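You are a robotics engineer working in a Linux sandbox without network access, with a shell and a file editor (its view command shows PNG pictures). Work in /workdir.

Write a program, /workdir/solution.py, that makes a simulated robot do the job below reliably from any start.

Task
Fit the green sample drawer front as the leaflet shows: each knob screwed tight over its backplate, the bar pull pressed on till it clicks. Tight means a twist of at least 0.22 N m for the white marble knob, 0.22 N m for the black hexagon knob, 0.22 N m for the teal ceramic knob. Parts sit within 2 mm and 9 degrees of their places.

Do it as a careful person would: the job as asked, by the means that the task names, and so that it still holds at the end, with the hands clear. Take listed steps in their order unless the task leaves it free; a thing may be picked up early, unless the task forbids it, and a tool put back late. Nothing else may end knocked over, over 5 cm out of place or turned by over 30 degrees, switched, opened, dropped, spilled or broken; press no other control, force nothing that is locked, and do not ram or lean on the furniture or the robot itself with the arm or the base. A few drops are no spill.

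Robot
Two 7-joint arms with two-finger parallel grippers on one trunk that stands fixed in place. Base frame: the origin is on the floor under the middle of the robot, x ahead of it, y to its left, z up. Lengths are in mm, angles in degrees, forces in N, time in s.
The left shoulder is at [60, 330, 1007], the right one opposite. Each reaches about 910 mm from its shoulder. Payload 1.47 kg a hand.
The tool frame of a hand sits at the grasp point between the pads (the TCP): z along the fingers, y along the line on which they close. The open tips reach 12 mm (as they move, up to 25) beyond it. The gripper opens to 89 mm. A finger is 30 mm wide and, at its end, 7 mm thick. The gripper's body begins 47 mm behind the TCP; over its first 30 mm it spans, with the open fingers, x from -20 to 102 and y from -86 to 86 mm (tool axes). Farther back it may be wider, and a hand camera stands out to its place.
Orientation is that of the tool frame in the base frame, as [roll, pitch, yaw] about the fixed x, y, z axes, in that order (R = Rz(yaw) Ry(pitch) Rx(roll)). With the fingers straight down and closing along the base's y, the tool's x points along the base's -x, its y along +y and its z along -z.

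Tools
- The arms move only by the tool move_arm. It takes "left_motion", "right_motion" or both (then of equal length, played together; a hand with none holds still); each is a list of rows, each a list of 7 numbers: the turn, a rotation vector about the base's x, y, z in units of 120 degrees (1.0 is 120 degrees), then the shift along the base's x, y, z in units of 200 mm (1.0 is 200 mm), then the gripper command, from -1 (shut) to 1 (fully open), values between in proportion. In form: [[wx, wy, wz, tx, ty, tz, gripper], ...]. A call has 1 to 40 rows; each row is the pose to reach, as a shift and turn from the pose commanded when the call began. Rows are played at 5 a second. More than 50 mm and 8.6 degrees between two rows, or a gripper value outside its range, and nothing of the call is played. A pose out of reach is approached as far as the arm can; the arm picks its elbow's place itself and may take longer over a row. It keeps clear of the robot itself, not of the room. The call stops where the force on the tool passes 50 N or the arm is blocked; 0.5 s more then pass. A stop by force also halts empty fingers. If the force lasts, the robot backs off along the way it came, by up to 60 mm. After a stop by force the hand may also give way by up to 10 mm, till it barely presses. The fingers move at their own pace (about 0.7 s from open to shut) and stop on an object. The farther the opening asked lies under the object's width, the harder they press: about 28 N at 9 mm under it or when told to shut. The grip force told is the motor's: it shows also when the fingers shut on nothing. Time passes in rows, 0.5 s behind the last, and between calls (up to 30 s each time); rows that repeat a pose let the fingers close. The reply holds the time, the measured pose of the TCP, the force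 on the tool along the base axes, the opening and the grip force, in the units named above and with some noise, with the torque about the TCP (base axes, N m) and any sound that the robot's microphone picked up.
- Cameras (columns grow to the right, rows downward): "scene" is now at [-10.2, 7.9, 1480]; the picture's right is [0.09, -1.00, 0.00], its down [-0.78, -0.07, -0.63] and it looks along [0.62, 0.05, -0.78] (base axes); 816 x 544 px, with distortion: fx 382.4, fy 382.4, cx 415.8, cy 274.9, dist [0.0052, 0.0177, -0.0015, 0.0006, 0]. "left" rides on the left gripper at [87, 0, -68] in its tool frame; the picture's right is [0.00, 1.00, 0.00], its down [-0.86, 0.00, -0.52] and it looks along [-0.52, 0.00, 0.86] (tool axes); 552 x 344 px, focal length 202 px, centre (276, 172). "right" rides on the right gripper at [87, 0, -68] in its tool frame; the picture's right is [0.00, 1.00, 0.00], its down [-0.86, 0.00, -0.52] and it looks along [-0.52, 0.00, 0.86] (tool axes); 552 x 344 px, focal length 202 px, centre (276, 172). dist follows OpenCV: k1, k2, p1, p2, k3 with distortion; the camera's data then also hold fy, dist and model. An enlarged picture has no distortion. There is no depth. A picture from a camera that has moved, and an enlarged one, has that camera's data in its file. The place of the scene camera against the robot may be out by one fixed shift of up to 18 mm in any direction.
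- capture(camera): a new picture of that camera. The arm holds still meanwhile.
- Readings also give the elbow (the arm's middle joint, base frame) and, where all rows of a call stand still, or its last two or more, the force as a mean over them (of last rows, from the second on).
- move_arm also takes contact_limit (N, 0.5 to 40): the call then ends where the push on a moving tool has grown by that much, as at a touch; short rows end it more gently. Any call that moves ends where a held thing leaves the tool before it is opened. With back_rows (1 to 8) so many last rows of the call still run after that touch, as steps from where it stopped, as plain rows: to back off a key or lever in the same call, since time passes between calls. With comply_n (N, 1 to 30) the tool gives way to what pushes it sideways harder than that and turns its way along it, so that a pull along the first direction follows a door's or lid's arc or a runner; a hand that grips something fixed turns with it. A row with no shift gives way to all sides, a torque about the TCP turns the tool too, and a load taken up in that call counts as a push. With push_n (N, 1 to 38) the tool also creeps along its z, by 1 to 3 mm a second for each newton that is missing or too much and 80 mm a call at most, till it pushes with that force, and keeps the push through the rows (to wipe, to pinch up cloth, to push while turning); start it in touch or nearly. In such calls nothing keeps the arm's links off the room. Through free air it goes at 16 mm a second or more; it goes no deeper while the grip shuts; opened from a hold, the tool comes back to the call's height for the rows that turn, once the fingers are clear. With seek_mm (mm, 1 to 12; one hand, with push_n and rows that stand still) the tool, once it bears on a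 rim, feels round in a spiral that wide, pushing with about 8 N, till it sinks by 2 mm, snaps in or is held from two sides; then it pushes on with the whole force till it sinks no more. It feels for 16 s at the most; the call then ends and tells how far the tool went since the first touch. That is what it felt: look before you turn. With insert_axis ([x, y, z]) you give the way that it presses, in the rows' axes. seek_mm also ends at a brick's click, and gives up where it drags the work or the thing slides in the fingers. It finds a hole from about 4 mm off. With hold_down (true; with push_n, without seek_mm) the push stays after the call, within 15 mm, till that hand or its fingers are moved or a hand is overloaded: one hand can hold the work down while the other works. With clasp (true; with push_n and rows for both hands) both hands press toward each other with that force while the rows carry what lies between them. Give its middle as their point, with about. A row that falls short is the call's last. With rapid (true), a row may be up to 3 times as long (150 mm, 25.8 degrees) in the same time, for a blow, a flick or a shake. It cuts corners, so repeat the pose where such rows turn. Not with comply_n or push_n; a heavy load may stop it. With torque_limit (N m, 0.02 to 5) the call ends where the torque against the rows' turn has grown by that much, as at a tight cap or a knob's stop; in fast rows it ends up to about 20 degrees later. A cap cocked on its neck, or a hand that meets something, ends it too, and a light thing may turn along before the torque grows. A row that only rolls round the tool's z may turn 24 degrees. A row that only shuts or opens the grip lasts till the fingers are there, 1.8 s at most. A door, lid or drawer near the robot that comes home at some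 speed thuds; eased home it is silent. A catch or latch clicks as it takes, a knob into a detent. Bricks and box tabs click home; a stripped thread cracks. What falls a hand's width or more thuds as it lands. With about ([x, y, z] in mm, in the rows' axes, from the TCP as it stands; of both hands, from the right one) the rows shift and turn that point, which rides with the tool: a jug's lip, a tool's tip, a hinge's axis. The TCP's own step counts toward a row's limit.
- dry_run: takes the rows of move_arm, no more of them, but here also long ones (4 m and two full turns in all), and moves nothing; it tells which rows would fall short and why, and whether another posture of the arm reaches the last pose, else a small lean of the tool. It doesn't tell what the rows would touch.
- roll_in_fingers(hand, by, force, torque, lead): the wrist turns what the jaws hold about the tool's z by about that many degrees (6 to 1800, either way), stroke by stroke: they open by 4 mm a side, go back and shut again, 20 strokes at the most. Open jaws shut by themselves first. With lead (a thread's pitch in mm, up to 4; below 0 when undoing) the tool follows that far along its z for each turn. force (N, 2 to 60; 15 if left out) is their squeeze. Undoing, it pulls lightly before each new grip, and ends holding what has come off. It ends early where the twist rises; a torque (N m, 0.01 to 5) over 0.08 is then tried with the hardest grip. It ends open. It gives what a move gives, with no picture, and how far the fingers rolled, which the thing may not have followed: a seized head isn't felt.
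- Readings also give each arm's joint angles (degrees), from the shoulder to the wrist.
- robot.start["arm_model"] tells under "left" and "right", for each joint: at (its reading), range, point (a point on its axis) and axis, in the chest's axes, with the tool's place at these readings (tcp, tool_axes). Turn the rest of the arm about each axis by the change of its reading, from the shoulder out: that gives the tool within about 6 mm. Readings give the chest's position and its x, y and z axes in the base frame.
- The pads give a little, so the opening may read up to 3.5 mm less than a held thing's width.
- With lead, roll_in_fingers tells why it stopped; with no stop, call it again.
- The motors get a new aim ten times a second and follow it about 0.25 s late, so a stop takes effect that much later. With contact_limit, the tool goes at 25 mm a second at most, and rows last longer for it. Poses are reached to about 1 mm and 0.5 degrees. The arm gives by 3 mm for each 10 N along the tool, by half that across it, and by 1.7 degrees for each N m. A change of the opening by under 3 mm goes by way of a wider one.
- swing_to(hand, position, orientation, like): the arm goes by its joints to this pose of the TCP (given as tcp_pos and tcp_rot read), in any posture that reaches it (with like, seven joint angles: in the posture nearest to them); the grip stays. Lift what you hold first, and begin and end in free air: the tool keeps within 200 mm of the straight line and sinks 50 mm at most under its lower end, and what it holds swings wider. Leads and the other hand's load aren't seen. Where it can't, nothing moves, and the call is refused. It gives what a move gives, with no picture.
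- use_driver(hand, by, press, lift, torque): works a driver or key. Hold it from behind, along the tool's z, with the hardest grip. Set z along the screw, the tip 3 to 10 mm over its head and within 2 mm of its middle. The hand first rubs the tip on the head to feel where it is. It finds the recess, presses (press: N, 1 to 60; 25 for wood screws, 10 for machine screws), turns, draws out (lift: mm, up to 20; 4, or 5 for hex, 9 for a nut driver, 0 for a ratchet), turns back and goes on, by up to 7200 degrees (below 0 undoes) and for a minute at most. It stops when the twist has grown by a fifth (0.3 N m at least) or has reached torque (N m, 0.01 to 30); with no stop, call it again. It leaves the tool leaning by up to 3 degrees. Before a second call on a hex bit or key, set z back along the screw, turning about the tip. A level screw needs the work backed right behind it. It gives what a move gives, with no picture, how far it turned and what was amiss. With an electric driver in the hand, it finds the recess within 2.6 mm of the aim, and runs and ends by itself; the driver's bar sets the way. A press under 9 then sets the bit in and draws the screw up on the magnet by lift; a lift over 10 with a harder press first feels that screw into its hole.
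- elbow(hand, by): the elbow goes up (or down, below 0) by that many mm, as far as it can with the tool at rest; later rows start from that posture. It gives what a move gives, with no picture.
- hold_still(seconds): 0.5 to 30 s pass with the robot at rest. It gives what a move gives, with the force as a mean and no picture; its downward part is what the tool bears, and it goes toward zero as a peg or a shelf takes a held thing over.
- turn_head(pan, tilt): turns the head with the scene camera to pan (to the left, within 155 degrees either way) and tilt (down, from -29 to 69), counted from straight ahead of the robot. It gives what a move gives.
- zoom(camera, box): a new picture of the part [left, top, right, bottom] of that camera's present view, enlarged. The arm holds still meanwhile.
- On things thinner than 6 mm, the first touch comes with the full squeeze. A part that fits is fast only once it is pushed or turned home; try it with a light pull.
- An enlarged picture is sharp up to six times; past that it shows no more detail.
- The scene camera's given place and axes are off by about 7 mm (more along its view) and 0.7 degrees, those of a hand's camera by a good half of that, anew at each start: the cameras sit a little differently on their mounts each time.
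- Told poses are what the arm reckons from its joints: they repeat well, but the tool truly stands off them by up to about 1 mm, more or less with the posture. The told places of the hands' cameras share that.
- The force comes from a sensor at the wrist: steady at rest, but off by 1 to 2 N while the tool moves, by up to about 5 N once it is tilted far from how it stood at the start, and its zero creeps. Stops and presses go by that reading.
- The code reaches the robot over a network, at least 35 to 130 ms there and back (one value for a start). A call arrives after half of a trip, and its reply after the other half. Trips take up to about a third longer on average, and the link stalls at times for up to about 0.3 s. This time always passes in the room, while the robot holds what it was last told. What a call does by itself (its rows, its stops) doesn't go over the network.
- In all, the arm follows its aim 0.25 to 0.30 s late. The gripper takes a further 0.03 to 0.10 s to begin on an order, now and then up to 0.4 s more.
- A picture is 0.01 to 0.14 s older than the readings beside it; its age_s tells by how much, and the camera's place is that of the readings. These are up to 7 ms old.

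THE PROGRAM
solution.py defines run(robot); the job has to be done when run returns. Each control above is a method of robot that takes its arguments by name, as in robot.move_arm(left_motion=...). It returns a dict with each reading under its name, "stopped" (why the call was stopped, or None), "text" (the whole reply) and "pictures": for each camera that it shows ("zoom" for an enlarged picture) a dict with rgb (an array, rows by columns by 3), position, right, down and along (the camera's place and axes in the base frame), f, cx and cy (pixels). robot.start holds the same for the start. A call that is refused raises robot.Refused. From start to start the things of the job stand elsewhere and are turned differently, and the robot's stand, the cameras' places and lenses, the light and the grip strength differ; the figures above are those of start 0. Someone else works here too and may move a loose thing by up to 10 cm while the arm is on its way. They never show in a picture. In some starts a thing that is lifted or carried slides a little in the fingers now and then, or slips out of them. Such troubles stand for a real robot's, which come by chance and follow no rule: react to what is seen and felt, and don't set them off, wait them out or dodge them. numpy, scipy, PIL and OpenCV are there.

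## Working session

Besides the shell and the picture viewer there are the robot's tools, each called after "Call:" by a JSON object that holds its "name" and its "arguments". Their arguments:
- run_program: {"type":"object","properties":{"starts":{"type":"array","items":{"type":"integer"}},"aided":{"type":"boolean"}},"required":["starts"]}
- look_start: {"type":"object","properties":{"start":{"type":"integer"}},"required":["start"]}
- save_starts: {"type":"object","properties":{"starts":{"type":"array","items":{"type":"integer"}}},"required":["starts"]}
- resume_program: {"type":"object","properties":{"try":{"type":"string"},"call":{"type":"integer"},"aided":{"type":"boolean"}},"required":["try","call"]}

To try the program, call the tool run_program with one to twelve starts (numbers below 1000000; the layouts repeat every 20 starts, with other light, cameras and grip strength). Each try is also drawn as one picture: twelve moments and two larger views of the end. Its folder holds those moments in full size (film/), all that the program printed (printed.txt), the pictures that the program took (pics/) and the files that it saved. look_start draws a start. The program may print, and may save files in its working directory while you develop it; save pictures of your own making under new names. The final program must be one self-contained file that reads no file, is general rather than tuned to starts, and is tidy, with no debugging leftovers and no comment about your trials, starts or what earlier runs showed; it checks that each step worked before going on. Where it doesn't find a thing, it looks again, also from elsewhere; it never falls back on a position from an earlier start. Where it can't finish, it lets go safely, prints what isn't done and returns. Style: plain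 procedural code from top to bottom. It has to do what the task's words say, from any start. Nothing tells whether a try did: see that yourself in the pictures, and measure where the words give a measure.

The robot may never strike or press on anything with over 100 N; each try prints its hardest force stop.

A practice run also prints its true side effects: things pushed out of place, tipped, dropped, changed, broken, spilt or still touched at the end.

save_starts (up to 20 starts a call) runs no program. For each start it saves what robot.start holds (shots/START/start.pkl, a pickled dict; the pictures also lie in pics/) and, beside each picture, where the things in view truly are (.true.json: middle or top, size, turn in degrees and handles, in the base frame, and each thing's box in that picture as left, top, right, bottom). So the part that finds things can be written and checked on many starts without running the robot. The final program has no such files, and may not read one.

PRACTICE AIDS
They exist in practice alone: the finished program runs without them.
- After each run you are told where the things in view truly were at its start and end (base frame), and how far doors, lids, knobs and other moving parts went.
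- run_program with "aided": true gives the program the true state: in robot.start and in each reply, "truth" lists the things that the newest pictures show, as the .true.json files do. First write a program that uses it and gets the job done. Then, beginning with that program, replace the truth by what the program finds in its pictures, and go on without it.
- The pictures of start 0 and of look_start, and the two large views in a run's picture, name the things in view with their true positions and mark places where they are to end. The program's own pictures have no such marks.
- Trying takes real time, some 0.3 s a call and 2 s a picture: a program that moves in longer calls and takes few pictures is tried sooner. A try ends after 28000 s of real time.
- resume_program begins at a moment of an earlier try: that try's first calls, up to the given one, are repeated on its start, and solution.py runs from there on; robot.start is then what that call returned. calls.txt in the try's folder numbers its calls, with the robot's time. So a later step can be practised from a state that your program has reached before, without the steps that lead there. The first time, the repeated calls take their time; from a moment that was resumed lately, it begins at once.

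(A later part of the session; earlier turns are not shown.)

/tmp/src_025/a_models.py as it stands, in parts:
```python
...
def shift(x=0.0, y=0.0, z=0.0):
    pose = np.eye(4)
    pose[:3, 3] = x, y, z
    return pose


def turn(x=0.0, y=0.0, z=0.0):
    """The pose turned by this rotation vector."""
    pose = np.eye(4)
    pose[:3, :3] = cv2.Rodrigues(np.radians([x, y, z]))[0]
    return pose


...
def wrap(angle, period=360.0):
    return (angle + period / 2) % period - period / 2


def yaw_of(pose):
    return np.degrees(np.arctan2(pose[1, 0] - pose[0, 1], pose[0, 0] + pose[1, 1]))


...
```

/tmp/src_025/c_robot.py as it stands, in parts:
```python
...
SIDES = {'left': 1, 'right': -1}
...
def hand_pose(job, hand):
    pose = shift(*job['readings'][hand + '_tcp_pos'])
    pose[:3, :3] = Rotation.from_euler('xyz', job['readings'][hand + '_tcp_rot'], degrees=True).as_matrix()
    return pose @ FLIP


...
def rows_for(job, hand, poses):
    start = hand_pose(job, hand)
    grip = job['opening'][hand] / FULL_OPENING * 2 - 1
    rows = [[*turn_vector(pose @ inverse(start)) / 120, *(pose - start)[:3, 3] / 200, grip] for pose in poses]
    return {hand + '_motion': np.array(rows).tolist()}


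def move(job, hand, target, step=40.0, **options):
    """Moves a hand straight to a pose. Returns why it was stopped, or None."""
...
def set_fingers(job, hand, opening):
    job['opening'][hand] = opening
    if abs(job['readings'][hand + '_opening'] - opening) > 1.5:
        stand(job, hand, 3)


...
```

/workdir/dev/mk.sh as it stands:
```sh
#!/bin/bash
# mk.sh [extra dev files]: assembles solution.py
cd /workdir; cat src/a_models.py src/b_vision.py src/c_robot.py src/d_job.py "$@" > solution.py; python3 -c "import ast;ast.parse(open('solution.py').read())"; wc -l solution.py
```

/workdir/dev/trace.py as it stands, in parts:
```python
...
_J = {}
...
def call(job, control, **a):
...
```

Call:
{"name": "run_program", "arguments": {"starts": [1056,1057,1058,1059,1060,1061,1062,1063,1064,1065,1066,1067]}}

```text
start 1056: the program ran to its end; ended at 915 s after 289 calls; force stops 0; side effects: none; picture: runs/026_start1056/film.png
truly, at the start (base frame, mm): round brass backplate middle [610.0, 203.0, 757.0], turned -90.0 degrees; stepped nickel backplate middle [610.0, 347.0, 757.0], turned -90.0 degrees; copper octagon backplate middle [610.0, 275.0, 757.0], turned -90.0 degrees; white marble knob middle [560.0, -331.0, 755.0], turned 103.0 degrees; black hexagon knob middle [732.0, -389.0, 756.0], turned -159.0 degrees; teal ceramic knob middle [683.0, -314.0, 756.0], turned 25.0 degrees; brass bar pull middle [477.0, -339.0, 756.0], turned -56.0 degrees; sample drawer front middle [565.0, -50.0, 761.0], turned -90.0 degrees
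truly, at the end (base frame, mm): round brass backplate middle [599.0, 65.0, 766.0], turned -89.0 degrees; stepped nickel backplate middle [599.0, -49.0, 766.0], turned -90.0 degrees; copper octagon backplate middle [599.0, -164.0, 766.0], turned -90.0 degrees; white marble knob middle [599.0, 65.0, 784.0], turned 79.0 degrees; black hexagon knob middle [599.0, -50.0, 785.0], turned 135.0 degrees; teal ceramic knob middle [598.0, -165.0, 785.0], turned -5.0 degrees; brass bar pull middle [518.0, -50.0, 781.0], turned 90.0 degrees
Fitted: round brass backplate
Fitted: stepped nickel backplate
Fitted: copper octagon backplate
Fitted: white marble knob
Fitted: black hexagon knob
Fitted: teal ceramic knob
Fitted: bar pull

start 1057: the program ran to its end; ended at 1047 s after 367 calls; force stops 0; side effects: none; picture: runs/026_start1057/film.png
truly, at the start (base frame, mm): round brass backplate middle [712.0, 355.0, 757.0], turned -91.0 degrees; stepped nickel backplate middle [710.0, 498.0, 757.0], turned -89.0 degrees; copper octagon backplate middle [710.0, 425.0, 757.0], turned -90.0 degrees; white marble knob middle [692.0, -268.0, 755.0], turned -90.0 degrees; black hexagon knob middle [747.0, -293.0, 756.0], turned 101.0 degrees; teal ceramic knob middle [678.0, -189.0, 756.0], turned -105.0 degrees; brass bar pull middle [621.0, -209.0, 756.0], turned -85.0 degrees
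truly, at the end (base frame, mm): round brass backplate middle [698.0, 215.0, 766.0], turned -91.0 degrees; stepped nickel backplate middle [698.0, 100.0, 766.0], turned -90.0 degrees; copper octagon backplate middle [699.0, -15.0, 766.0], turned -90.0 degrees; white marble knob middle [698.0, 215.0, 784.0], turned -70.0 degrees; black hexagon knob middle [698.0, 100.0, 785.0], turned 150.0 degrees; teal ceramic knob middle [698.0, -15.0, 785.0], turned -130.0 degrees; brass bar pull middle [617.0, 100.0, 781.0], turned -90.0 degrees
Fitted: round brass backplate
Fitted: stepped nickel backplate
Fitted: copper octagon backplate
Fitted: white marble knob
Fitted: black hexagon knob
Fitted: teal ceramic knob
Fitted: bar pull

start 1058: the program ran to its end; ended at 1096 s after 418 calls; force stops 0; side effects: none; picture: runs/026_start1058/film.png
truly, at the start (base frame, mm): round brass backplate middle [660.0, 303.0, 757.0], turned -90.0 degrees; stepped nickel backplate middle [664.0, 447.0, 757.0], turned -89.0 degrees; copper octagon backplate middle [660.0, 375.0, 757.0], turned -90.0 degrees; white marble knob middle [650.0, -285.0, 755.0], turned -104.0 degrees; black hexagon knob middle [765.0, -332.0, 756.0], turned 109.0 degrees; teal ceramic knob middle [716.0, -247.0, 756.0], turned -23.0 degrees; brass bar pull middle [485.0, -255.0, 756.0], turned -76.0 degrees; sample drawer front middle [615.0, 50.0, 761.0], turned -90.0 degrees
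truly, at the end (base frame, mm): round brass backplate middle [648.0, 165.0, 766.0], turned -90.0 degrees; stepped nickel backplate middle [648.0, 51.0, 766.0], turned -90.0 degrees; copper octagon backplate middle [648.0, -64.0, 766.0], turned -90.0 degrees; white marble knob middle [647.0, 166.0, 784.0], turned -94.0 degrees; black hexagon knob middle [647.0, 51.0, 785.0], turned -90.0 degrees; teal ceramic knob middle [648.0, -64.0, 785.0], turned -34.0 degrees; brass bar pull middle [566.0, 51.0, 781.0], turned -90.0 degrees
Fitted: round brass backplate
Fitted: stepped nickel backplate
Fitted: copper octagon backplate
Fitted: white marble knob
Fitted: black hexagon knob
Fitted: teal ceramic knob
Fitted: bar pull

start 1059: the program ran to its end; ended at 928 s after 321 calls; force stops 0; side effects: none; picture: runs/026_start1059/film.png
truly, at the start (base frame, mm): round brass backplate middle [660.0, 353.0, 757.0], turned -90.0 degrees; stepped nickel backplate middle [660.0, 497.0, 757.0], turned -88.0 degrees; copper octagon backplate middle [660.0, 425.0, 757.0], turned -90.0 degrees; white marble knob middle [660.0, -236.0, 755.0], turned 118.0 degrees; black hexagon knob middle [551.0, -364.0, 756.0], turned -63.0 degrees; teal ceramic knob middle [664.0, -142.0, 756.0], turned -84.0 degrees; brass bar pull middle [515.0, -226.0, 756.0], turned -106.0 degrees; sample drawer front middle [615.0, 100.0, 761.0], turned -90.0 degrees
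truly, at the end (base frame, mm): round brass backplate middle [649.0, 215.0, 766.0], turned -90.0 degrees; stepped nickel backplate middle [649.0, 100.0, 766.0], turned -90.0 degrees; copper octagon backplate middle [649.0, -15.0, 766.0], turned -90.0 degrees; white marble knob middle [649.0, 215.0, 784.0], turned 125.0 degrees; black hexagon knob middle [649.0, 100.0, 785.0], turned -27.0 degrees; teal ceramic knob middle [649.0, -15.0, 785.0], turned -108.0 degrees; brass bar pull middle [568.0, 100.0, 781.0], turned -90.0 degrees
Fitted: round brass backplate
Fitted: stepped nickel backplate
Fitted: copper octagon backplate
Fitted: white marble knob
Fitted: black hexagon knob
Fitted: teal ceramic knob
Fitted: bar pull

start 1060: the program ran to its end; ended at 928 s after 324 calls; force stops 0; side effects: none; picture: runs/026_start1060/film.png
truly, at the start (base frame, mm): round brass backplate middle [660.0, 353.0, 757.0], turned -90.0 degrees; stepped nickel backplate middle [661.0, 495.0, 757.0], turned -87.0 degrees; copper octagon backplate middle [660.0, 425.0, 757.0], turned -90.0 degrees; white marble knob middle [809.0, -223.0, 755.0], turned -97.0 degrees; black hexagon knob middle [553.0, -350.0, 756.0], turned 46.0 degrees; teal ceramic knob middle [653.0, -184.0, 756.0], turned -51.0 degrees; brass bar pull middle [569.0, -242.0, 756.0], turned -100.0 degrees; sample drawer front middle [615.0, 100.0, 761.0], turned -90.0 degrees
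truly, at the end (base frame, mm): round brass backplate middle [647.0, 215.0, 766.0], turned -90.0 degrees; stepped nickel backplate middle [648.0, 100.0, 766.0], turned -90.0 degrees; copper octagon backplate middle [647.0, -15.0, 766.0], turned -90.0 degrees; white marble knob middle [648.0, 215.0, 784.0], turned -89.0 degrees; black hexagon knob middle [647.0, 100.0, 785.0], turned 34.0 degrees; teal ceramic knob middle [647.0, -15.0, 785.0], turned -80.0 degrees; brass bar pull middle [566.0, 100.0, 781.0], turned -90.0 degrees
Fitted: round brass backplate
Fitted: stepped nickel backplate
Fitted: copper octagon backplate
Fitted: white marble knob
Fitted: black hexagon knob
Fitted: teal ceramic knob
Fitted: bar pull

start 1061: the program ran to its end; ended at 940 s after 326 calls; force stops 0; side effects: none; picture: runs/026_start1061/film.png
truly, at the start (base frame, mm): round brass backplate middle [660.0, 253.0, 757.0], turned -90.0 degrees; stepped nickel backplate middle [654.0, 403.0, 757.0], turned -93.0 degrees; copper octagon backplate middle [661.0, 324.0, 757.0], turned -95.0 degrees; white marble knob middle [632.0, -368.0, 755.0], turned -128.0 degrees; black hexagon knob middle [569.0, -461.0, 756.0], turned 12.0 degrees; teal ceramic knob middle [662.0, -297.0, 756.0], turned -61.0 degrees; brass bar pull middle [496.0, -272.0, 756.0], turned 131.0 degrees; sample drawer front middle [615.0, 0.0, 761.0], turned -90.0 degrees
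truly, at the end (base frame, mm): round brass backplate middle [648.0, 115.0, 766.0], turned -89.0 degrees; stepped nickel backplate middle [648.0, 0.0, 766.0], turned -90.0 degrees; copper octagon backplate middle [648.0, -114.0, 766.0], turned -90.0 degrees; white marble knob middle [648.0, 115.0, 784.0], turned -113.0 degrees; black hexagon knob middle [648.0, 0.0, 785.0], turned -32.0 degrees; teal ceramic knob middle [648.0, -115.0, 785.0], turned -77.0 degrees; brass bar pull middle [567.0, 1.0, 781.0], turned -90.0 degrees
Fitted: round brass backplate
Fitted: stepped nickel backplate
Fitted: copper octagon backplate
Fitted: white marble knob
Fitted: black hexagon knob
Fitted: teal ceramic knob
Fitted: bar pull

start 1062: the program ran to its end; ended at 1010 s after 354 calls; force stops 0; side effects: none; picture: runs/026_start1062/film.png
truly, at the start (base frame, mm): round brass backplate middle [710.0, 303.0, 757.0], turned -90.0 degrees; stepped nickel backplate middle [710.0, 447.0, 757.0], turned -90.0 degrees; copper octagon backplate middle [710.0, 375.0, 757.0], turned -90.0 degrees; white marble knob middle [835.0, -291.0, 755.0], turned -128.0 degrees; black hexagon knob middle [656.0, -348.0, 756.0], turned 71.0 degrees; teal ceramic knob middle [817.0, -168.0, 756.0], turned -103.0 degrees; brass bar pull middle [579.0, -288.0, 756.0], turned -75.0 degrees
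truly, at the end (base frame, mm): round brass backplate middle [698.0, 164.0, 766.0], turned -90.0 degrees; stepped nickel backplate middle [698.0, 49.0, 766.0], turned -90.0 degrees; copper octagon backplate middle [698.0, -66.0, 766.0], turned -90.0 degrees; white marble knob middle [698.0, 164.0, 784.0], turned -111.0 degrees; black hexagon knob middle [698.0, 49.0, 785.0], turned 90.0 degrees; teal ceramic knob middle [698.0, -66.0, 785.0], turned -94.0 degrees; brass bar pull middle [617.0, 49.0, 781.0], turned -90.0 degrees
Fitted: round brass backplate
Fitted: stepped nickel backplate
Fitted: copper octagon backplate
Fitted: white marble knob
Fitted: black hexagon knob
Fitted: teal ceramic knob
Fitted: bar pull

start 1063: the program ran to its end; ended at 1001 s after 374 calls; force stops 0; side effects: none; picture: runs/026_start1063/film.png
truly, at the start (base frame, mm): round brass backplate middle [660.0, 403.0, 757.0], turned -90.0 degrees; stepped nickel backplate middle [659.0, 543.0, 757.0], turned -85.0 degrees; copper octagon backplate middle [660.0, 475.0, 757.0], turned -90.0 degrees; white marble knob middle [648.0, -189.0, 755.0], turned -118.0 degrees; black hexagon knob middle [550.0, -232.0, 756.0], turned -50.0 degrees; teal ceramic knob middle [653.0, -108.0, 756.0], turned -93.0 degrees; brass bar pull middle [467.0, -137.0, 756.0], turned -58.0 degrees; sample drawer front middle [615.0, 150.0, 761.0], turned -90.0 degrees
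truly, at the end (base frame, mm): round brass backplate middle [649.0, 264.0, 766.0], turned -91.0 degrees; stepped nickel backplate middle [649.0, 149.0, 766.0], turned -90.0 degrees; copper octagon backplate middle [649.0, 34.0, 766.0], turned -90.0 degrees; white marble knob middle [649.0, 264.0, 784.0], turned -96.0 degrees; black hexagon knob middle [649.0, 149.0, 785.0], turned -33.0 degrees; teal ceramic knob middle [649.0, 34.0, 785.0], turned -117.0 degrees; brass bar pull middle [568.0, 149.0, 781.0], turned -90.0 degrees
Fitted: round brass backplate
Fitted: stepped nickel backplate
Fitted: copper octagon backplate
Fitted: white marble knob
Fitted: black hexagon knob
Fitted: teal ceramic knob
Fitted: bar pull

start 1064: the program ran to its end; ended at 960 s after 328 calls; force stops 0; side effects: none; picture: runs/026_start1064/film.png
truly, at the start (base frame, mm): round brass backplate middle [660.0, 353.0, 757.0], turned -90.0 degrees; stepped nickel backplate middle [664.0, 495.0, 757.0], turned -91.0 degrees; copper octagon backplate middle [661.0, 430.0, 757.0], turned -91.0 degrees; white marble knob middle [718.0, -241.0, 755.0], turned -156.0 degrees; black hexagon knob middle [588.0, -397.0, 756.0], turned -62.0 degrees; teal ceramic knob middle [574.0, -192.0, 756.0], turned -123.0 degrees; brass bar pull middle [483.0, -101.0, 756.0], turned -77.0 degrees; sample drawer front middle [615.0, 100.0, 761.0], turned -90.0 degrees
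truly, at the end (base frame, mm): round brass backplate middle [649.0, 214.0, 766.0], turned -91.0 degrees; stepped nickel backplate middle [649.0, 100.0, 766.0], turned -90.0 degrees; copper octagon backplate middle [649.0, -15.0, 766.0], turned -90.0 degrees; white marble knob middle [649.0, 215.0, 784.0], turned -159.0 degrees; black hexagon knob middle [649.0, 100.0, 785.0], turned -25.0 degrees; teal ceramic knob middle [649.0, -15.0, 785.0], turned -150.0 degrees; brass bar pull middle [568.0, 100.0, 781.0], turned -90.0 degrees
Fitted: round brass backplate
Fitted: stepped nickel backplate
Fitted: copper octagon backplate
Fitted: white marble knob
Fitted: black hexagon knob
Fitted: teal ceramic knob
Fitted: bar pull

start 1065: the program ran to its end; ended at 921 s after 315 calls; force stops 0; side effects: none; picture: runs/026_start1065/film.png
truly, at the start (base frame, mm): round brass backplate middle [610.0, 303.0, 757.0], turned -90.0 degrees; stepped nickel backplate middle [611.0, 444.0, 757.0], turned -94.0 degrees; copper octagon backplate middle [610.0, 375.0, 757.0], turned -90.0 degrees; white marble knob middle [528.0, -338.0, 755.0], turned -79.0 degrees; black hexagon knob middle [749.0, -349.0, 756.0], turned -3.0 degrees; teal ceramic knob middle [617.0, -252.0, 756.0], turned -112.0 degrees; brass bar pull middle [406.0, -200.0, 756.0], turned -79.0 degrees; sample drawer front middle [565.0, 50.0, 761.0], turned -90.0 degrees; leaflet middle [832.0, 46.0, 873.0], turned -94.0 degrees
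truly, at the end (base frame, mm): round brass backplate middle [599.0, 165.0, 766.0], turned -90.0 degrees; stepped nickel backplate middle [599.0, 51.0, 766.0], turned -90.0 degrees; copper octagon backplate middle [599.0, -64.0, 766.0], turned -90.0 degrees; white marble knob middle [599.0, 165.0, 784.0], turned -53.0 degrees; black hexagon knob middle [599.0, 50.0, 785.0], turned -32.0 degrees; teal ceramic knob middle [599.0, -65.0, 785.0], turned -134.0 degrees; brass bar pull middle [518.0, 50.0, 781.0], turned -90.0 degrees
Fitted: round brass backplate
Fitted: stepped nickel backplate
Fitted: copper octagon backplate
Fitted: white marble knob
Fitted: black hexagon knob
Fitted: teal ceramic knob
Fitted: bar pull

start 1066: the program ran to its end; ended at 952 s after 342 calls; force stops 0; side effects: none; picture: runs/026_start1066/film.png
truly, at the start (base frame, mm): round brass backplate middle [660.0, 253.0, 757.0], turned -90.0 degrees; stepped nickel backplate middle [664.0, 391.0, 757.0], turned -92.0 degrees; copper octagon backplate middle [660.0, 325.0, 757.0], turned -90.0 degrees; white marble knob middle [656.0, -322.0, 755.0], turned -117.0 degrees; black hexagon knob middle [584.0, -390.0, 756.0], turned -123.0 degrees; teal ceramic knob middle [694.0, -235.0, 756.0], turned 116.0 degrees; brass bar pull middle [444.0, -233.0, 756.0], turned -129.0 degrees; sample drawer front middle [615.0, 0.0, 761.0], turned -90.0 degrees
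truly, at the end (base frame, mm): round brass backplate middle [649.0, 114.0, 766.0], turned -90.0 degrees; stepped nickel backplate middle [649.0, -1.0, 766.0], turned -90.0 degrees; copper octagon backplate middle [649.0, -115.0, 766.0], turned -90.0 degrees; white marble knob middle [649.0, 114.0, 784.0], turned -108.0 degrees; black hexagon knob middle [648.0, -1.0, 785.0], turned -152.0 degrees; teal ceramic knob middle [648.0, -116.0, 785.0], turned 96.0 degrees; brass bar pull middle [567.0, -1.0, 781.0], turned -90.0 degrees
Fitted: round brass backplate
Fitted: stepped nickel backplate
Fitted: copper octagon backplate
Fitted: white marble knob
Fitted: black hexagon knob
Fitted: teal ceramic knob
Fitted: bar pull

start 1067: the program ran to its end; ended at 1068 s after 406 calls; force stops 0; side effects: none; picture: runs/026_start1067/film.png
truly, at the start (base frame, mm): round brass backplate middle [660.0, 303.0, 757.0], turned -90.0 degrees; stepped nickel backplate middle [660.0, 443.0, 757.0], turned -89.0 degrees; copper octagon backplate middle [660.0, 375.0, 757.0], turned -90.0 degrees; white marble knob middle [755.0, -171.0, 755.0], turned -79.0 degrees; black hexagon knob middle [566.0, -270.0, 756.0], turned 82.0 degrees; teal ceramic knob middle [774.0, -105.0, 756.0], turned -96.0 degrees; brass bar pull middle [519.0, -207.0, 756.0], turned 173.0 degrees; sample drawer front middle [615.0, 50.0, 761.0], turned -90.0 degrees
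truly, at the end (base frame, mm): round brass backplate middle [649.0, 164.0, 766.0], turned -89.0 degrees; stepped nickel backplate middle [649.0, 49.0, 766.0], turned -90.0 degrees; copper octagon backplate middle [649.0, -66.0, 766.0], turned -90.0 degrees; white marble knob middle [649.0, 165.0, 784.0], turned -90.0 degrees; black hexagon knob middle [649.0, 50.0, 785.0], turned 91.0 degrees; teal ceramic knob middle [649.0, -65.0, 785.0], turned -96.0 degrees; brass bar pull middle [568.0, 50.0, 781.0], turned -90.0 degrees
Fitted: round brass backplate
Fitted: stepped nickel backplate
Fitted: copper octagon backplate
Fitted: white marble knob
Fitted: black hexagon knob
Fitted: teal ceramic knob
Fitted: bar pull
```

View /workdir/runs/026_start1056/film.png

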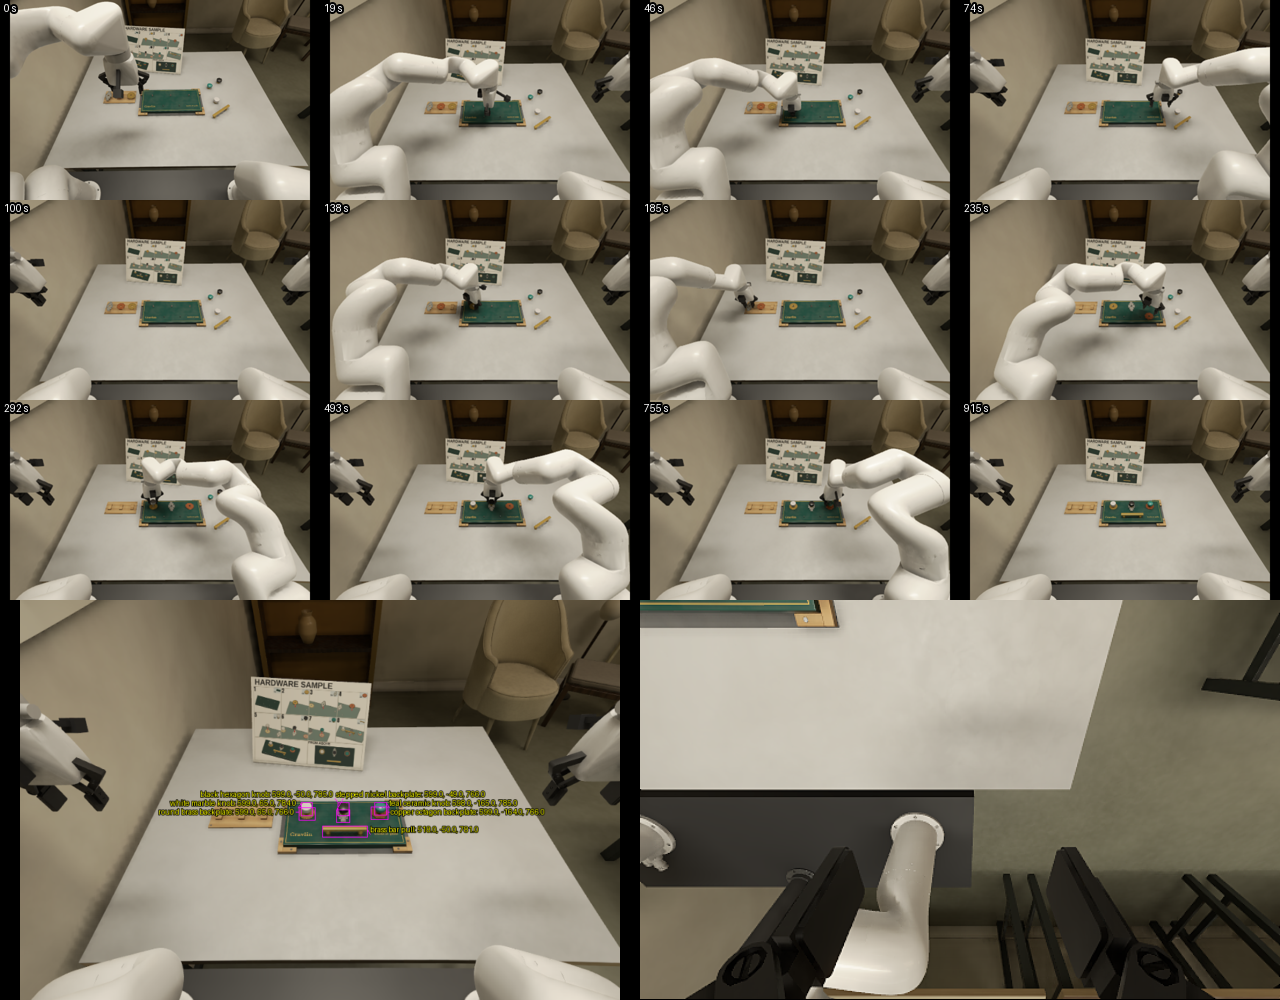

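```bash
cd /workdir; grep -n -v move_arm runs/026_start1056/calls.txt | sed -n 55,140p | tr '\n' ';'; echo; ls runs/026_start1056/pics | grep png | tr '\n' ' '; ls dev
```

```text
193:193 468.7 s roll_in_fingers;196:196 472.5 s capture;197:197 472.7 s zoom;200:200 477.0 s zoom;201:201 478.4 s dry_run;210:210 493.4 s capture;211:211 493.6 s zoom;212:212 494.0 s zoom;219:219 503.9 s capture;221:221 567.4 s roll_in_fingers;223:223 621.3 s roll_in_fingers;225:225 668.5 s roll_in_fingers;229:229 673.1 s capture;230:230 673.2 s zoom;233:233 676.5 s zoom;234:234 678.2 s dry_run;243:243 691.1 s capture;244:244 691.2 s zoom;245:245 691.5 s zoom;251:251 701.5 s capture;253:253 755.4 s roll_in_fingers;255:255 818.2 s roll_in_fingers;257:257 864.8 s roll_in_fingers;260:260 868.1 s capture;261:261 868.3 s zoom;264:264 871.8 s zoom;265:265 873.0 s dry_run;275:275 891.7 s capture;276:276 891.8 s zoom;285:285 908.8 s capture;286:286 909.0 s zoom;
000_left.png 000_right.png 000_scene.png 005_scene.png 006_zoom.png 007_zoom.png 008_zoom.png 009_zoom.png 013_left.png 017_left.png 021_left.png 024_left.png 028_left.png 031_left.png 048_right.png 052_right.png 055_right.png 059_right.png 062_right.png 066_right.png 080_zoom.png 081_zoom.png 082_zoom.png 087_zoom.png 099_left.png 100_zoom.png 107_left.png 108_zoom.png 119_left.png 120_zoom.png 124_zoom.png 135_left.png 136_zoom.png 144_left.png 145_zoom.png 149_zoom.png 161_zoom.png 174_zoom.png 184_right.png 185_zoom.png 193_right.png 194_zoom.png 198_zoom.png 209_right.png 210_zoom.png 211_zoom.png 218_right.png 230_right.png 231_zoom.png 234_zoom.png 244_right.png 246_zoom.png 247_zoom.png 254_right.png 267_right.png 268_zoom.png 271_zoom.png 281_right.png 282_zoom.png 283_zoom.png 289_right.png 301_right.png 302_zoom.png 305_zoom.png 316_right.png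 317_zoom.png 326_right.png 327_zoom.png cal1.py
common.py
dump.py
e1.py
e2.py
e3.py
e4.py
e5.py
ed.py
fitdims.py
inhand.py
ins.py
kin.py
lib0.py
lint.py
looks.py
m1.py
mk.sh
mont.py
post.py
t1.py
t10.py
t11.py
t12.py
t13.py
t14.py
t15.py
t16.py
t17.py
t18.py
t19.py
t2.py
t20.py
t21.py
t22.py
t23.py
t3.py
t4.py
t5.py
t6.py
t7.py
t8.py
t9.py
trace.py
v0.py
x1.py
x2.py
x3.py
x4.py
x5.py
xlib.py
```

```bash
cd /workdir && cat dev/mont.py; python3 - <<'E'
from PIL import Image
d='runs/026_start1056/pics/'
ims=[Image.open(d+n).convert('RGB').resize((552,344)) for n in ('234_zoom.png','246_zoom.png','247_zoom.png','254_right.png','268_zoom.png','326_right.png')]
W=Image.new('RGB',(552*3,344*2))
for k,i in enumerate(ims): W.paste(i,(552*(k%3),344*(k//3)))
W.save('/tmp/m1056.png')
E
sed -n 208,232p runs/026_start1056/calls.txt | tr '\n' ';'; ls pics | head -30; ls /tmp/*leaf* 2>/dev/null
```

```text
import sys
from PIL import Image, ImageDraw
def mont(files,out,cols=3,w=552):
    ims=[Image.open(f).convert('RGB') for f in files]
    ims=[i.resize((w,int(i.height*w/i.width))) for i in ims]
    h=max(i.height for i in ims)
    W=Image.new('RGB',(cols*w,h*((len(ims)+cols-1)//cols)))
    for j,i in enumerate(ims):
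        ImageDraw.Draw(i).text((3,3),'/'.join(files[j].split('/')[-3:]),fill=(255,0,255))
        W.paste(i,((j%cols)*w,(j//cols)*h))
    W.save(out)
if __name__=='__main__':
    mont(sys.argv[4:],sys.argv[1],int(sys.argv[2]),int(sys.argv[3]))
208 492.4 s move_arm;209 493.3 s move_arm;210 493.4 s capture;211 493.6 s zoom;212 494.0 s zoom;213 494.9 s move_arm;214 495.8 s move_arm;215 497.9 s move_arm;216 499.6 s move_arm;217 502.3 s move_arm;218 503.8 s move_arm;219 503.9 s capture;220 504.8 s move_arm;221 567.4 s roll_in_fingers;222 568.2 s move_arm;223 621.3 s roll_in_fingers;224 622.1 s move_arm;225 668.5 s roll_in_fingers;226 669.8 s move_arm;227 671.2 s move_arm;228 673.0 s move_arm;229 673.1 s capture;230 673.2 s zoom;231 675.5 s move_arm;232 676.4 s move_arm;/tmp/leaf.png
/tmp/leafs.png
```

View /tmp/m1056.png

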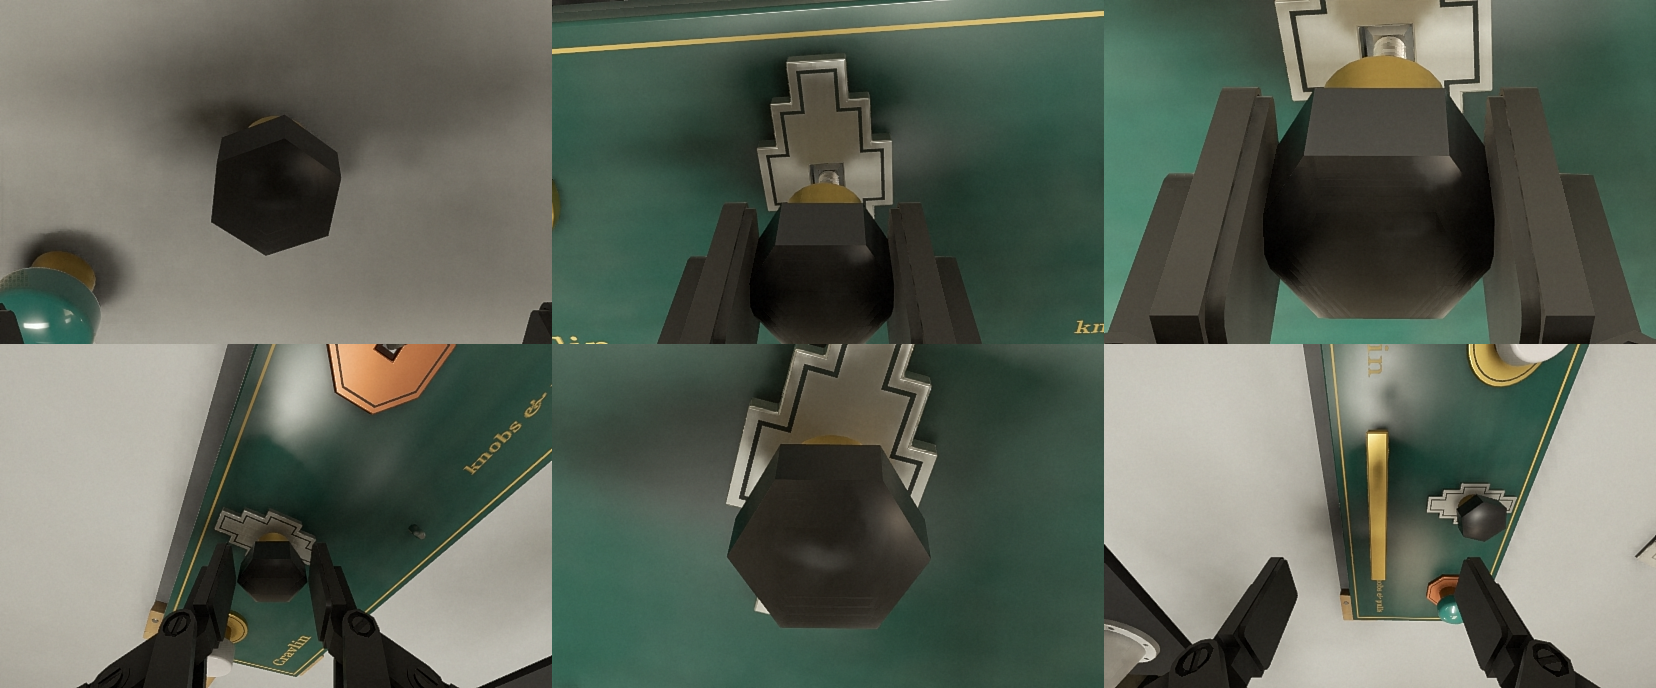

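View /tmp/leaf.png

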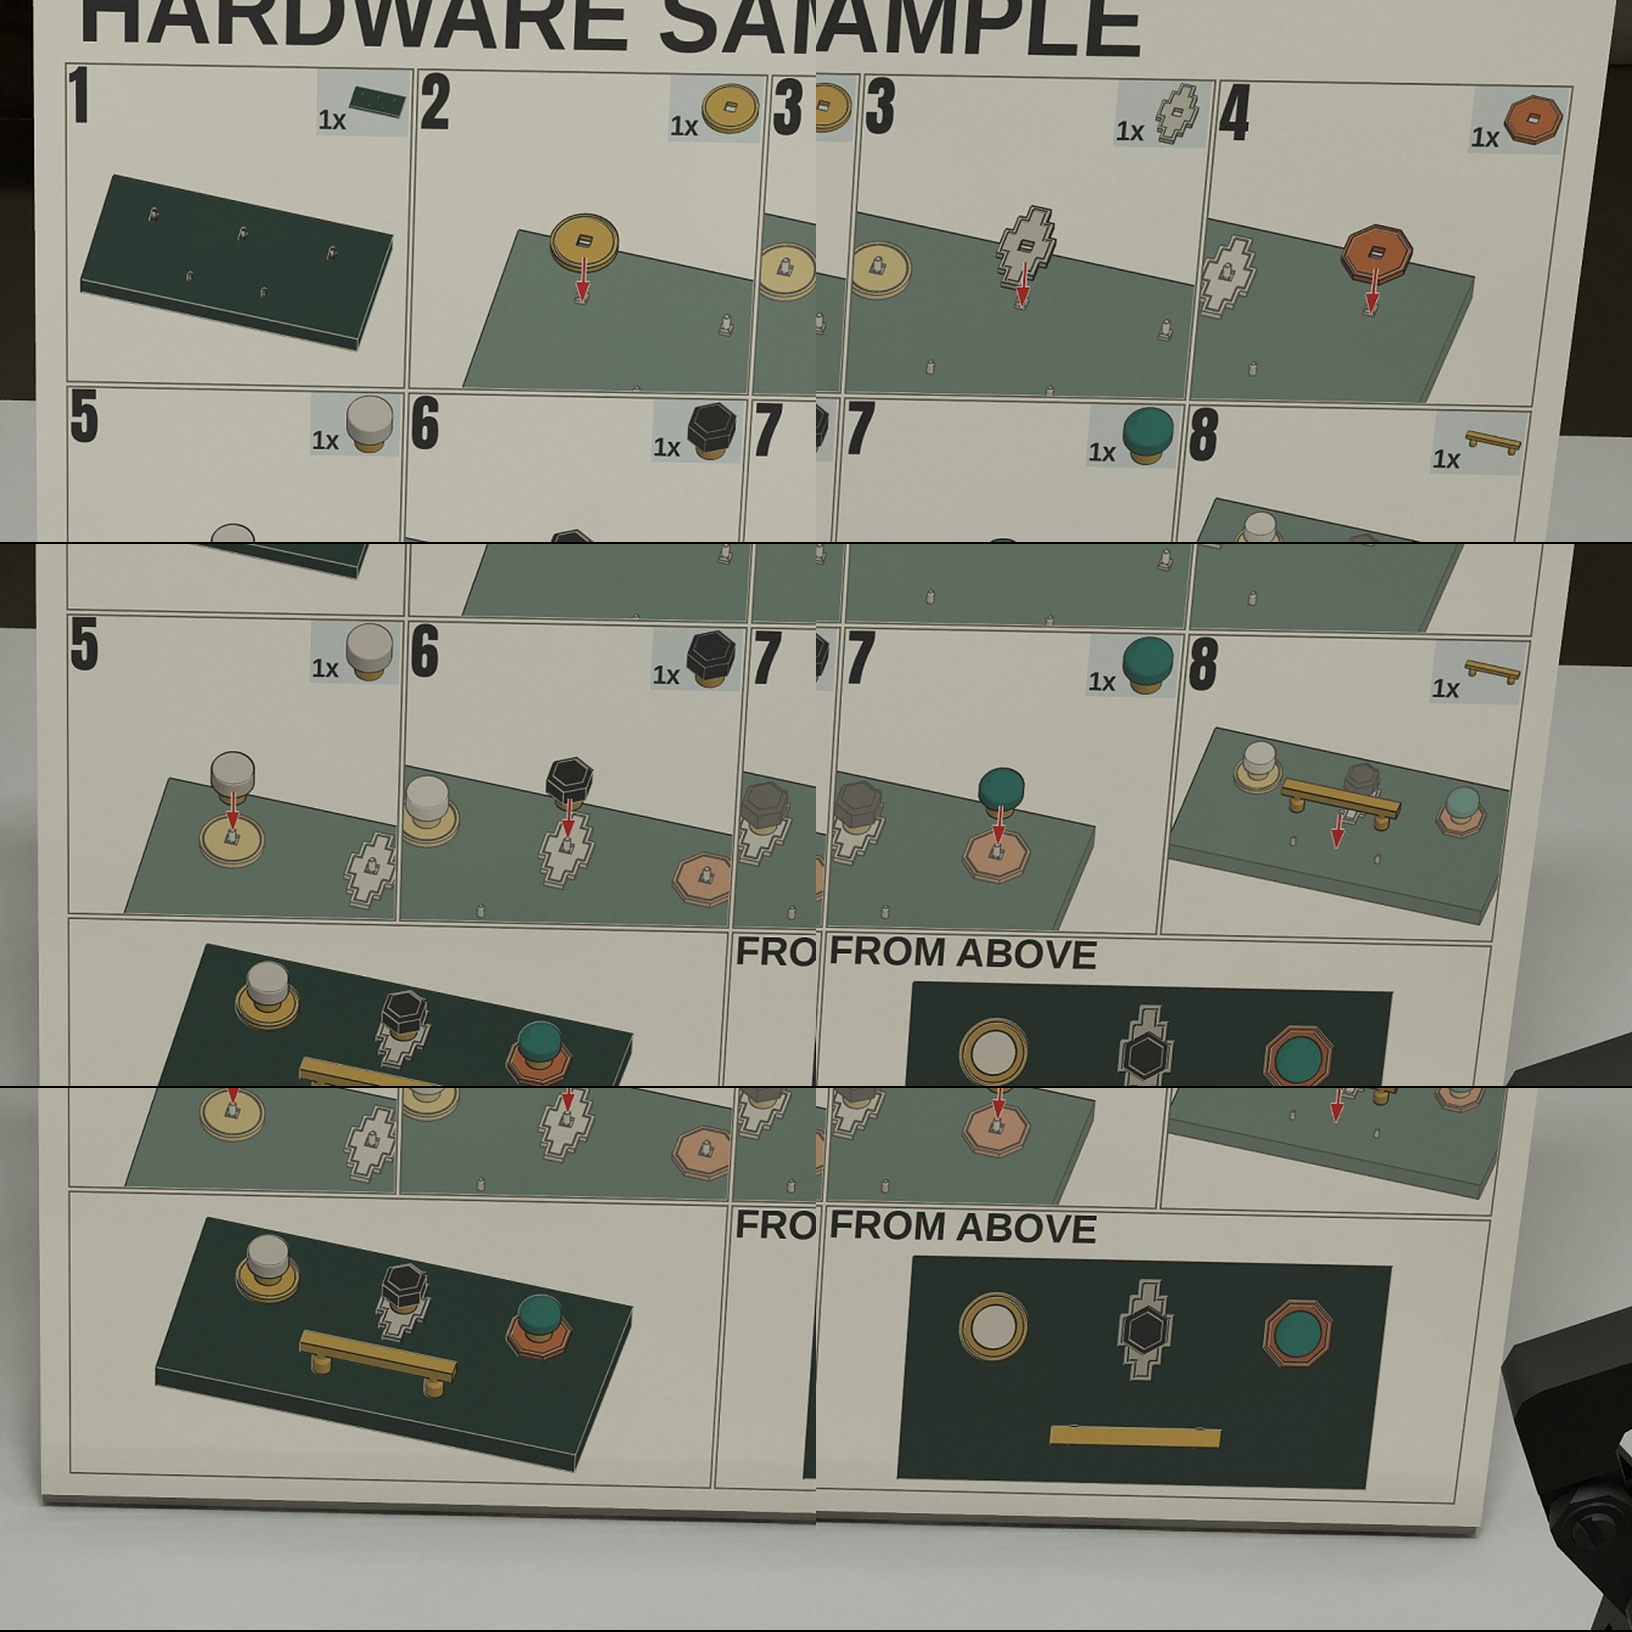

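```bash
cd /workdir && cp solution.py /tmp/solution_026.py && for d in runs/02[245]_*; do python3 - "$d" <<'E'
import sys,re
d=sys.argv[1]
L=open(d+'/detail.txt').read().split('\n')
i=[k for k,l in enumerate(L) if l.startswith('Fitted')]
ins=[k for k,l in enumerate(L) if 'in_seat black' in l]
if ins:
    k=ins[-1]
    rolls=[l for l in L[k-22:k] if l.startswith('   roll')]
    insert=[l for l in L[k-30:k] if ' insert ' in l]
    print(d[5:], [r.split()[1] for r in rolls], insert[-1][12:] if insert else '', re.sub(r'.*in_seat black ','',L[k]))
E
done
```

```text
022_start20 ['840.0', '840.0', '433.0'] insert True foot 11.0 open 31.9  True 0.98 off [-0.5  0.7 -0.1] tilt 0.2 yaw 1.1; err [-0.4  1.   0. ] tilt 0.2/0 yaw 0.2
022_start21 ['840.0', '840.0', '432.0'] insert True foot 11.1 open 32.0  True 0.97 off [ 0.5  0.1 -0.2] tilt 0.1 yaw -1.2; err [ 1.6 -1.3 -0.4] tilt 0.1/0 yaw -0.3
022_start22 ['840.0', '840.0', '434.0'] insert True foot 11.3 open 31.9  True 0.99 off [-0.4  0.5 -0.1] tilt 0.1 yaw -1.8; err [ 0.8  2.6 -0.4] tilt 0.1/0 yaw 0.1
022_start23 ['840.0', '840.0', '433.0'] insert True foot 10.9 open 32.0  True 0.98 off [-0.3 -0.7 -0.4] tilt 0.2 yaw 0.0; err [-0.4 -2.  -1.3] tilt 0.2/0 yaw -0.1
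022_start24 ['840.0', '840.0', '389.0'] insert True foot 10.1 open 31.9  True 0.89 off [-1.2  0.6 -0. ] tilt 0.1 yaw 4.0; err [-0.1  0.9 -0. ] tilt 0.1/0 yaw -0.1
022_start25 ['840.0', '840.0', '421.0'] insert True foot 10.9 open 32.0  True 0.98 off [-0.   0.2 -0.3] tilt 0.2 yaw -3.9; err [-0.5  0.2 -0.5] tilt 0.2/0 yaw -0.0
022_start26 ['840.0', '840.0', '431.0'] insert True foot 11.1 open 31.8  True 0.98 off [ 0.4 -0.  -0.1] tilt 0.2 yaw -0.8; err [ 0.6  0.6 -0.7] tilt 0.2/0 yaw -0.0
022_start27 ['840.0', '840.0', '433.0'] insert True foot 11.2 open 31.9  True 0.98 off [-0.1 -0.5  0.3] tilt 0.1 yaw -1.0; err [-0.2  1.   0.4] tilt 0.1/0 yaw 0.1
022_start28 ['840.0', '840.0', '388.0'] insert True foot 11.0 open 32.0  True 0.94 off [-0.8  0.8  0.1] tilt 0.2 yaw 5.6; err [-0.7  0.   0.2] tilt 0.2/0 yaw -0.2
022_start29 ['840.0', '840.0', '435.0'] insert True foot 12.7 open 32.0  True 0.98 off [ 0.3 -2.   1.8] tilt 0.1 yaw -2.7; err [0.7 1.4 0.5] tilt 0.1/0 yaw 0.3
022_start30 ['840.0', '840.0', '390.0'] insert True foot 10.7 open 32.0  True 0.93 off [-0.  -0.   0.2] tilt 0.1 yaw 2.5; err [-0.  -0.5 -0.5] tilt 0.1/0 yaw -0.4
022_start31 ['840.0', '840.0', '423.0'] insert True foot 10.9 open 31.9  True 0.98 off [-0.1 -0.3  0.1] tilt 0.0 yaw -0.7; err [ 0.4 -0.8 -0.3] tilt 0.0/0 yaw 0.3
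024_start32 ['840.0', '840.0', '389.0'] insert True foot 10.8 open 31.9  True 0.93 off [-0.5  0.2  0.1] tilt 0.2 yaw 3.6; err [-0.8 -1.3 -0.2] tilt 0.2/0 yaw -0.3
024_start33 ['840.0', '840.0', '398.0'] insert True foot 10.7 open 32.0  True 0.93 off [-0.3  0.1 -0.1] tilt 0.1 yaw -1.6; err [-0.   0.1 -0.5] tilt 0.1/0 yaw -0.3
024_start34 ['840.0', '840.0', '421.0'] insert True foot 10.0 open 31.9  True 0.99 off [-0.1 -0.3  0.2] tilt 0.1 yaw -0.2; err [ 0.4  1.1 -1.1] tilt 0.1/0 yaw -0.1
024_start35 ['840.0', '840.0', '423.0'] insert True foot 10.9 open 31.9  True 0.98 off [-0.3 -0.5  0.1] tilt 0.1 yaw -1.5; err [ 1.8 -0.4 -0.5] tilt 0.1/0 yaw -0.4
024_start36 ['840.0', '840.0', '442.0'] insert True foot 10.8 open 31.9  True 0.98 off [-0.3 -0.4  0.1] tilt 0.2 yaw -1.2; err [ 0.1  0.6 -0.9] tilt 0.2/0 yaw -0.1
024_start37 ['840.0', '840.0', '433.0'] insert True foot 10.8 open 31.9  True 0.97 off [-0.3  0.4 -0.1] tilt 0.0 yaw -0.2; err [ 0.8 -0.4 -0.5] tilt 0.0/0 yaw -0.1
024_start38 ['840.0', '840.0', '422.0'] insert True foot 9.1 open 32.0  True 0.98 off [-0.1 -0.3  0. ] tilt 0.1 yaw -1.7; err [-0.  -1.  -1.1] tilt 0.1/0 yaw 0.2
024_start39 ['840.0', '840.0', '395.0'] insert True foot 11.0 open 31.9  True 0.94 off [-0.2 -0.5 -0.3] tilt 0.1 yaw -2.6; err [ 0.   0.4 -0.8] tilt 0.1/0 yaw 0.3
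024_start40 ['840.0', '840.0', '389.0'] insert True foot 10.2 open 31.9  True 0.91 off [-0.4 -0.1 -0. ] tilt 0.2 yaw 5.1; err [ 0.5 -0.5 -0.2] tilt 0.2/0 yaw 0.1
024_start42 ['840.0', '840.0', '433.0'] insert True foot 11.0 open 32.0  True 0.98 off [-0.2  0.8  0.1] tilt 0.1 yaw -1.5; err [ 0.4 -0.8 -0.8] tilt 0.1/0 yaw 0.4
024_start43 ['840.0', '840.0', '433.0'] insert True foot 10.3 open 31.9  True 0.98 off [-0.1  0.3  0. ] tilt 0.1 yaw -3.4; err [ 0.4  0.6 -0.2] tilt 0.1/0 yaw 0.6
025_start44 ['840.0', '840.0', '389.0'] insert True foot 10.4 open 32.0  True 0.93 off [-0.3 -0.6  0. ] tilt 0.2 yaw 5.5; err [-0.7 -1.1 -0.3] tilt 0.2/0 yaw -0.4
025_start45 ['840.0', '840.0', '421.0'] insert True foot 10.7 open 31.9  True 0.98 off [-0.2 -0.2 -0.2] tilt 0.1 yaw -2.4; err [-1.3  1.3 -1.3] tilt 0.1/0 yaw -0.4
025_start46 ['840.0', '840.0', '433.0'] insert True foot 10.1 open 31.9  True 0.98 off [-0.3 -0.3 -0.5] tilt 0.1 yaw -0.5; err [-0.5  1.4 -0.7] tilt 0.1/0 yaw -0.5
025_start47 ['840.0', '840.0', '421.0'] insert True foot 10.7 open 31.9  True 0.97 off [-0.3 -0.2 -0.3] tilt 0.1 yaw -0.4; err [-0.6  0.1 -0.6] tilt 0.1/0 yaw -0.5
025_start48 ['840.0', '840.0', '389.0'] insert True foot 10.6 open 32.0  True 0.94 off [-0.5  0.3  0. ] tilt 0.1 yaw 0.4; err [-0.6  0.2 -0.3] tilt 0.1/0 yaw 0.4
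025_start49 ['840.0', '840.0', '432.0'] insert True foot 11.3 open 32.0  True 0.98 off [-0.2 -0.1  0.1] tilt 0.1 yaw -1.4; err [-0.  -0.7  0.2] tilt 0.1/0 yaw -0.3
025_start50 ['840.0', '840.0', '388.0'] insert True foot 10.8 open 32.0  True 0.94 off [-0.6  0.4  0.2] tilt 0.2 yaw 1.5; err [-0.1 -1.4  0. ] tilt 0.2/0 yaw -0.6
025_start51 ['840.0', '840.0', '421.0'] insert True foot 10.5 open 32.0  True 0.98 off [-0.2  0.  -0.1] tilt 0.2 yaw -0.6; err [0.1 0.5 0.1] tilt 0.2/0 yaw 0.2
025_start52 ['840.0', '840.0', '388.0'] insert True foot 11.0 open 31.9  True 0.93 off [-0.3 -0.  -0.2] tilt 0.1 yaw 1.5; err [-1.   1.3 -0.3] tilt 0.1/0 yaw -0.6
025_start53 ['840.0', '840.0', '422.0'] insert True foot 10.8 open 32.0  True 0.98 off [-0.2 -0.1 -0.1] tilt 0.1 yaw -2.1; err [ 0.6  0.1 -0.6] tilt 0.1/0 yaw -0.3
025_start54 ['840.0', '840.0', '421.0'] insert True foot 9.7 open 32.0  True 0.97 off [-0.2 -0.3 -0.2] tilt 0.2 yaw -1.7; err [ 0.2 -0.2 -0.9] tilt 0.2/0 yaw 0.4
025_start55 ['840.0', '840.0', '422.0'] insert True foot 11.0 open 32.0  True 0.98 off [-0.2 -0.6 -0.4] tilt 0.2 yaw -1.2; err [-1.2 -1.7 -1.6] tilt 0.2/0 yaw -0.1
```

```bash
cd /workdir && dev/mk.sh dev/trace.py
```

```text
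1691 solution.py
```

Call:
{"name": "run_program", "arguments": {"starts": [1056], "aided": true}}

```text
start 1056: the program ran to its end; ended at 885 s after 287 calls; force stops 0; side effects: none; picture: runs/027_start1056/film.png
truly, at the start (base frame, mm): round brass backplate middle [610.0, 203.0, 757.0], turned -90.0 degrees; stepped nickel backplate middle [610.0, 347.0, 757.0], turned -90.0 degrees; copper octagon backplate middle [610.0, 275.0, 757.0], turned -90.0 degrees; white marble knob middle [560.0, -331.0, 755.0], turned 103.0 degrees; black hexagon knob middle [732.0, -389.0, 756.0], turned -159.0 degrees; teal ceramic knob middle [683.0, -314.0, 756.0], turned 25.0 degrees; brass bar pull middle [477.0, -339.0, 756.0], turned -56.0 degrees; sample drawer front middle [565.0, -50.0, 761.0], turned -90.0 degrees
truly, at the end (base frame, mm): round brass backplate middle [599.0, 64.0, 766.0], turned -91.0 degrees; stepped nickel backplate middle [599.0, -51.0, 766.0], turned -90.0 degrees; copper octagon backplate middle [599.0, -165.0, 766.0], turned -90.0 degrees; white marble knob middle [599.0, 64.0, 784.0], turned 81.0 degrees; black hexagon knob middle [599.0, -51.0, 785.0], turned 149.0 degrees; teal ceramic knob middle [599.0, -166.0, 785.0], turned -4.0 degrees; brass bar pull middle [518.0, -51.0, 781.0], turned 90.0 degrees
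                                                                                                                                                                                                                                                                                                                                                                                                                                                                                                                                                                                                                                                                                                                                                                                                                                                                                                                                                                                                                                                                                                                                                                                                                                                                                                                                                                                                                                                                                                                                                                                                                                                                                                                                                                                                                                                                                                                                                                                                                                                                                                                                                                                                                                                                                                                                                                                                                                                                                                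                                                                                       
END 7 885.4
```

```bash
cd /workdir && cat > dev/x6.py <<'E'

def _hex(job):
    r = call(job, 'capture', camera='right')
    t = [t for t in r['truth'] if 'hexagon' in t['name']][0]
    return t
def run(robot):
    job = dict(robot=robot, readings=dict(robot.start), opening=dict.fromkeys(SIDES, 40.0), held={})
    _J['job'] = job
    h = 'right'
    t = _hex(job); print(t); print('hand', hand_pose(job, h)[:3, 3], yaw_of(hand_pose(job, h)), job['readings'][h + '_opening'])
    p0 = hand_pose(job, h)
    for stroke in range(10):
        t = _hex(job)
        yaw = yaw_of(p0) + wrap(t['yaw'] - yaw_of(p0), 60)
        set_fingers(job, h, 46)
        move(job, h, shift(*p0[:3, 3]) @ shift(z=-stroke / 6) @ turn(z=yaw))
        set_fingers(job, h, 0)
        print('stroke', stroke, 'knob', t['yaw'], t['foot_top_z'], 'hand', round(yaw_of(hand_pose(job, h)), 1), 'open', job['readings'][h + '_opening'])
        if stroke < 5:
            move(job, h, hand_pose(job, h) @ turn(z=-60), torque_limit=0.15)
            continue
        for k in range(20):
            r = call(job, 'move_arm', **rows_for(job, h, [hand_pose(job, h) @ turn(z=-3)] * 3))
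            t = _hex(job)
            m = r[h + '_moment'][2]
            if abs(m) > 0.03 or k % 5 == 0: print('  hand %.1f knob %s M %.3f %s' % (yaw_of(hand_pose(job, h)), t['yaw'], m, r.get('heard') or ''))
            if abs(m) > 1.2 or r.get('heard'): print(' ' * 100); return
E
dev/mk.sh dev/trace.py dev/x6.py
```

```text
1718 solution.py
```

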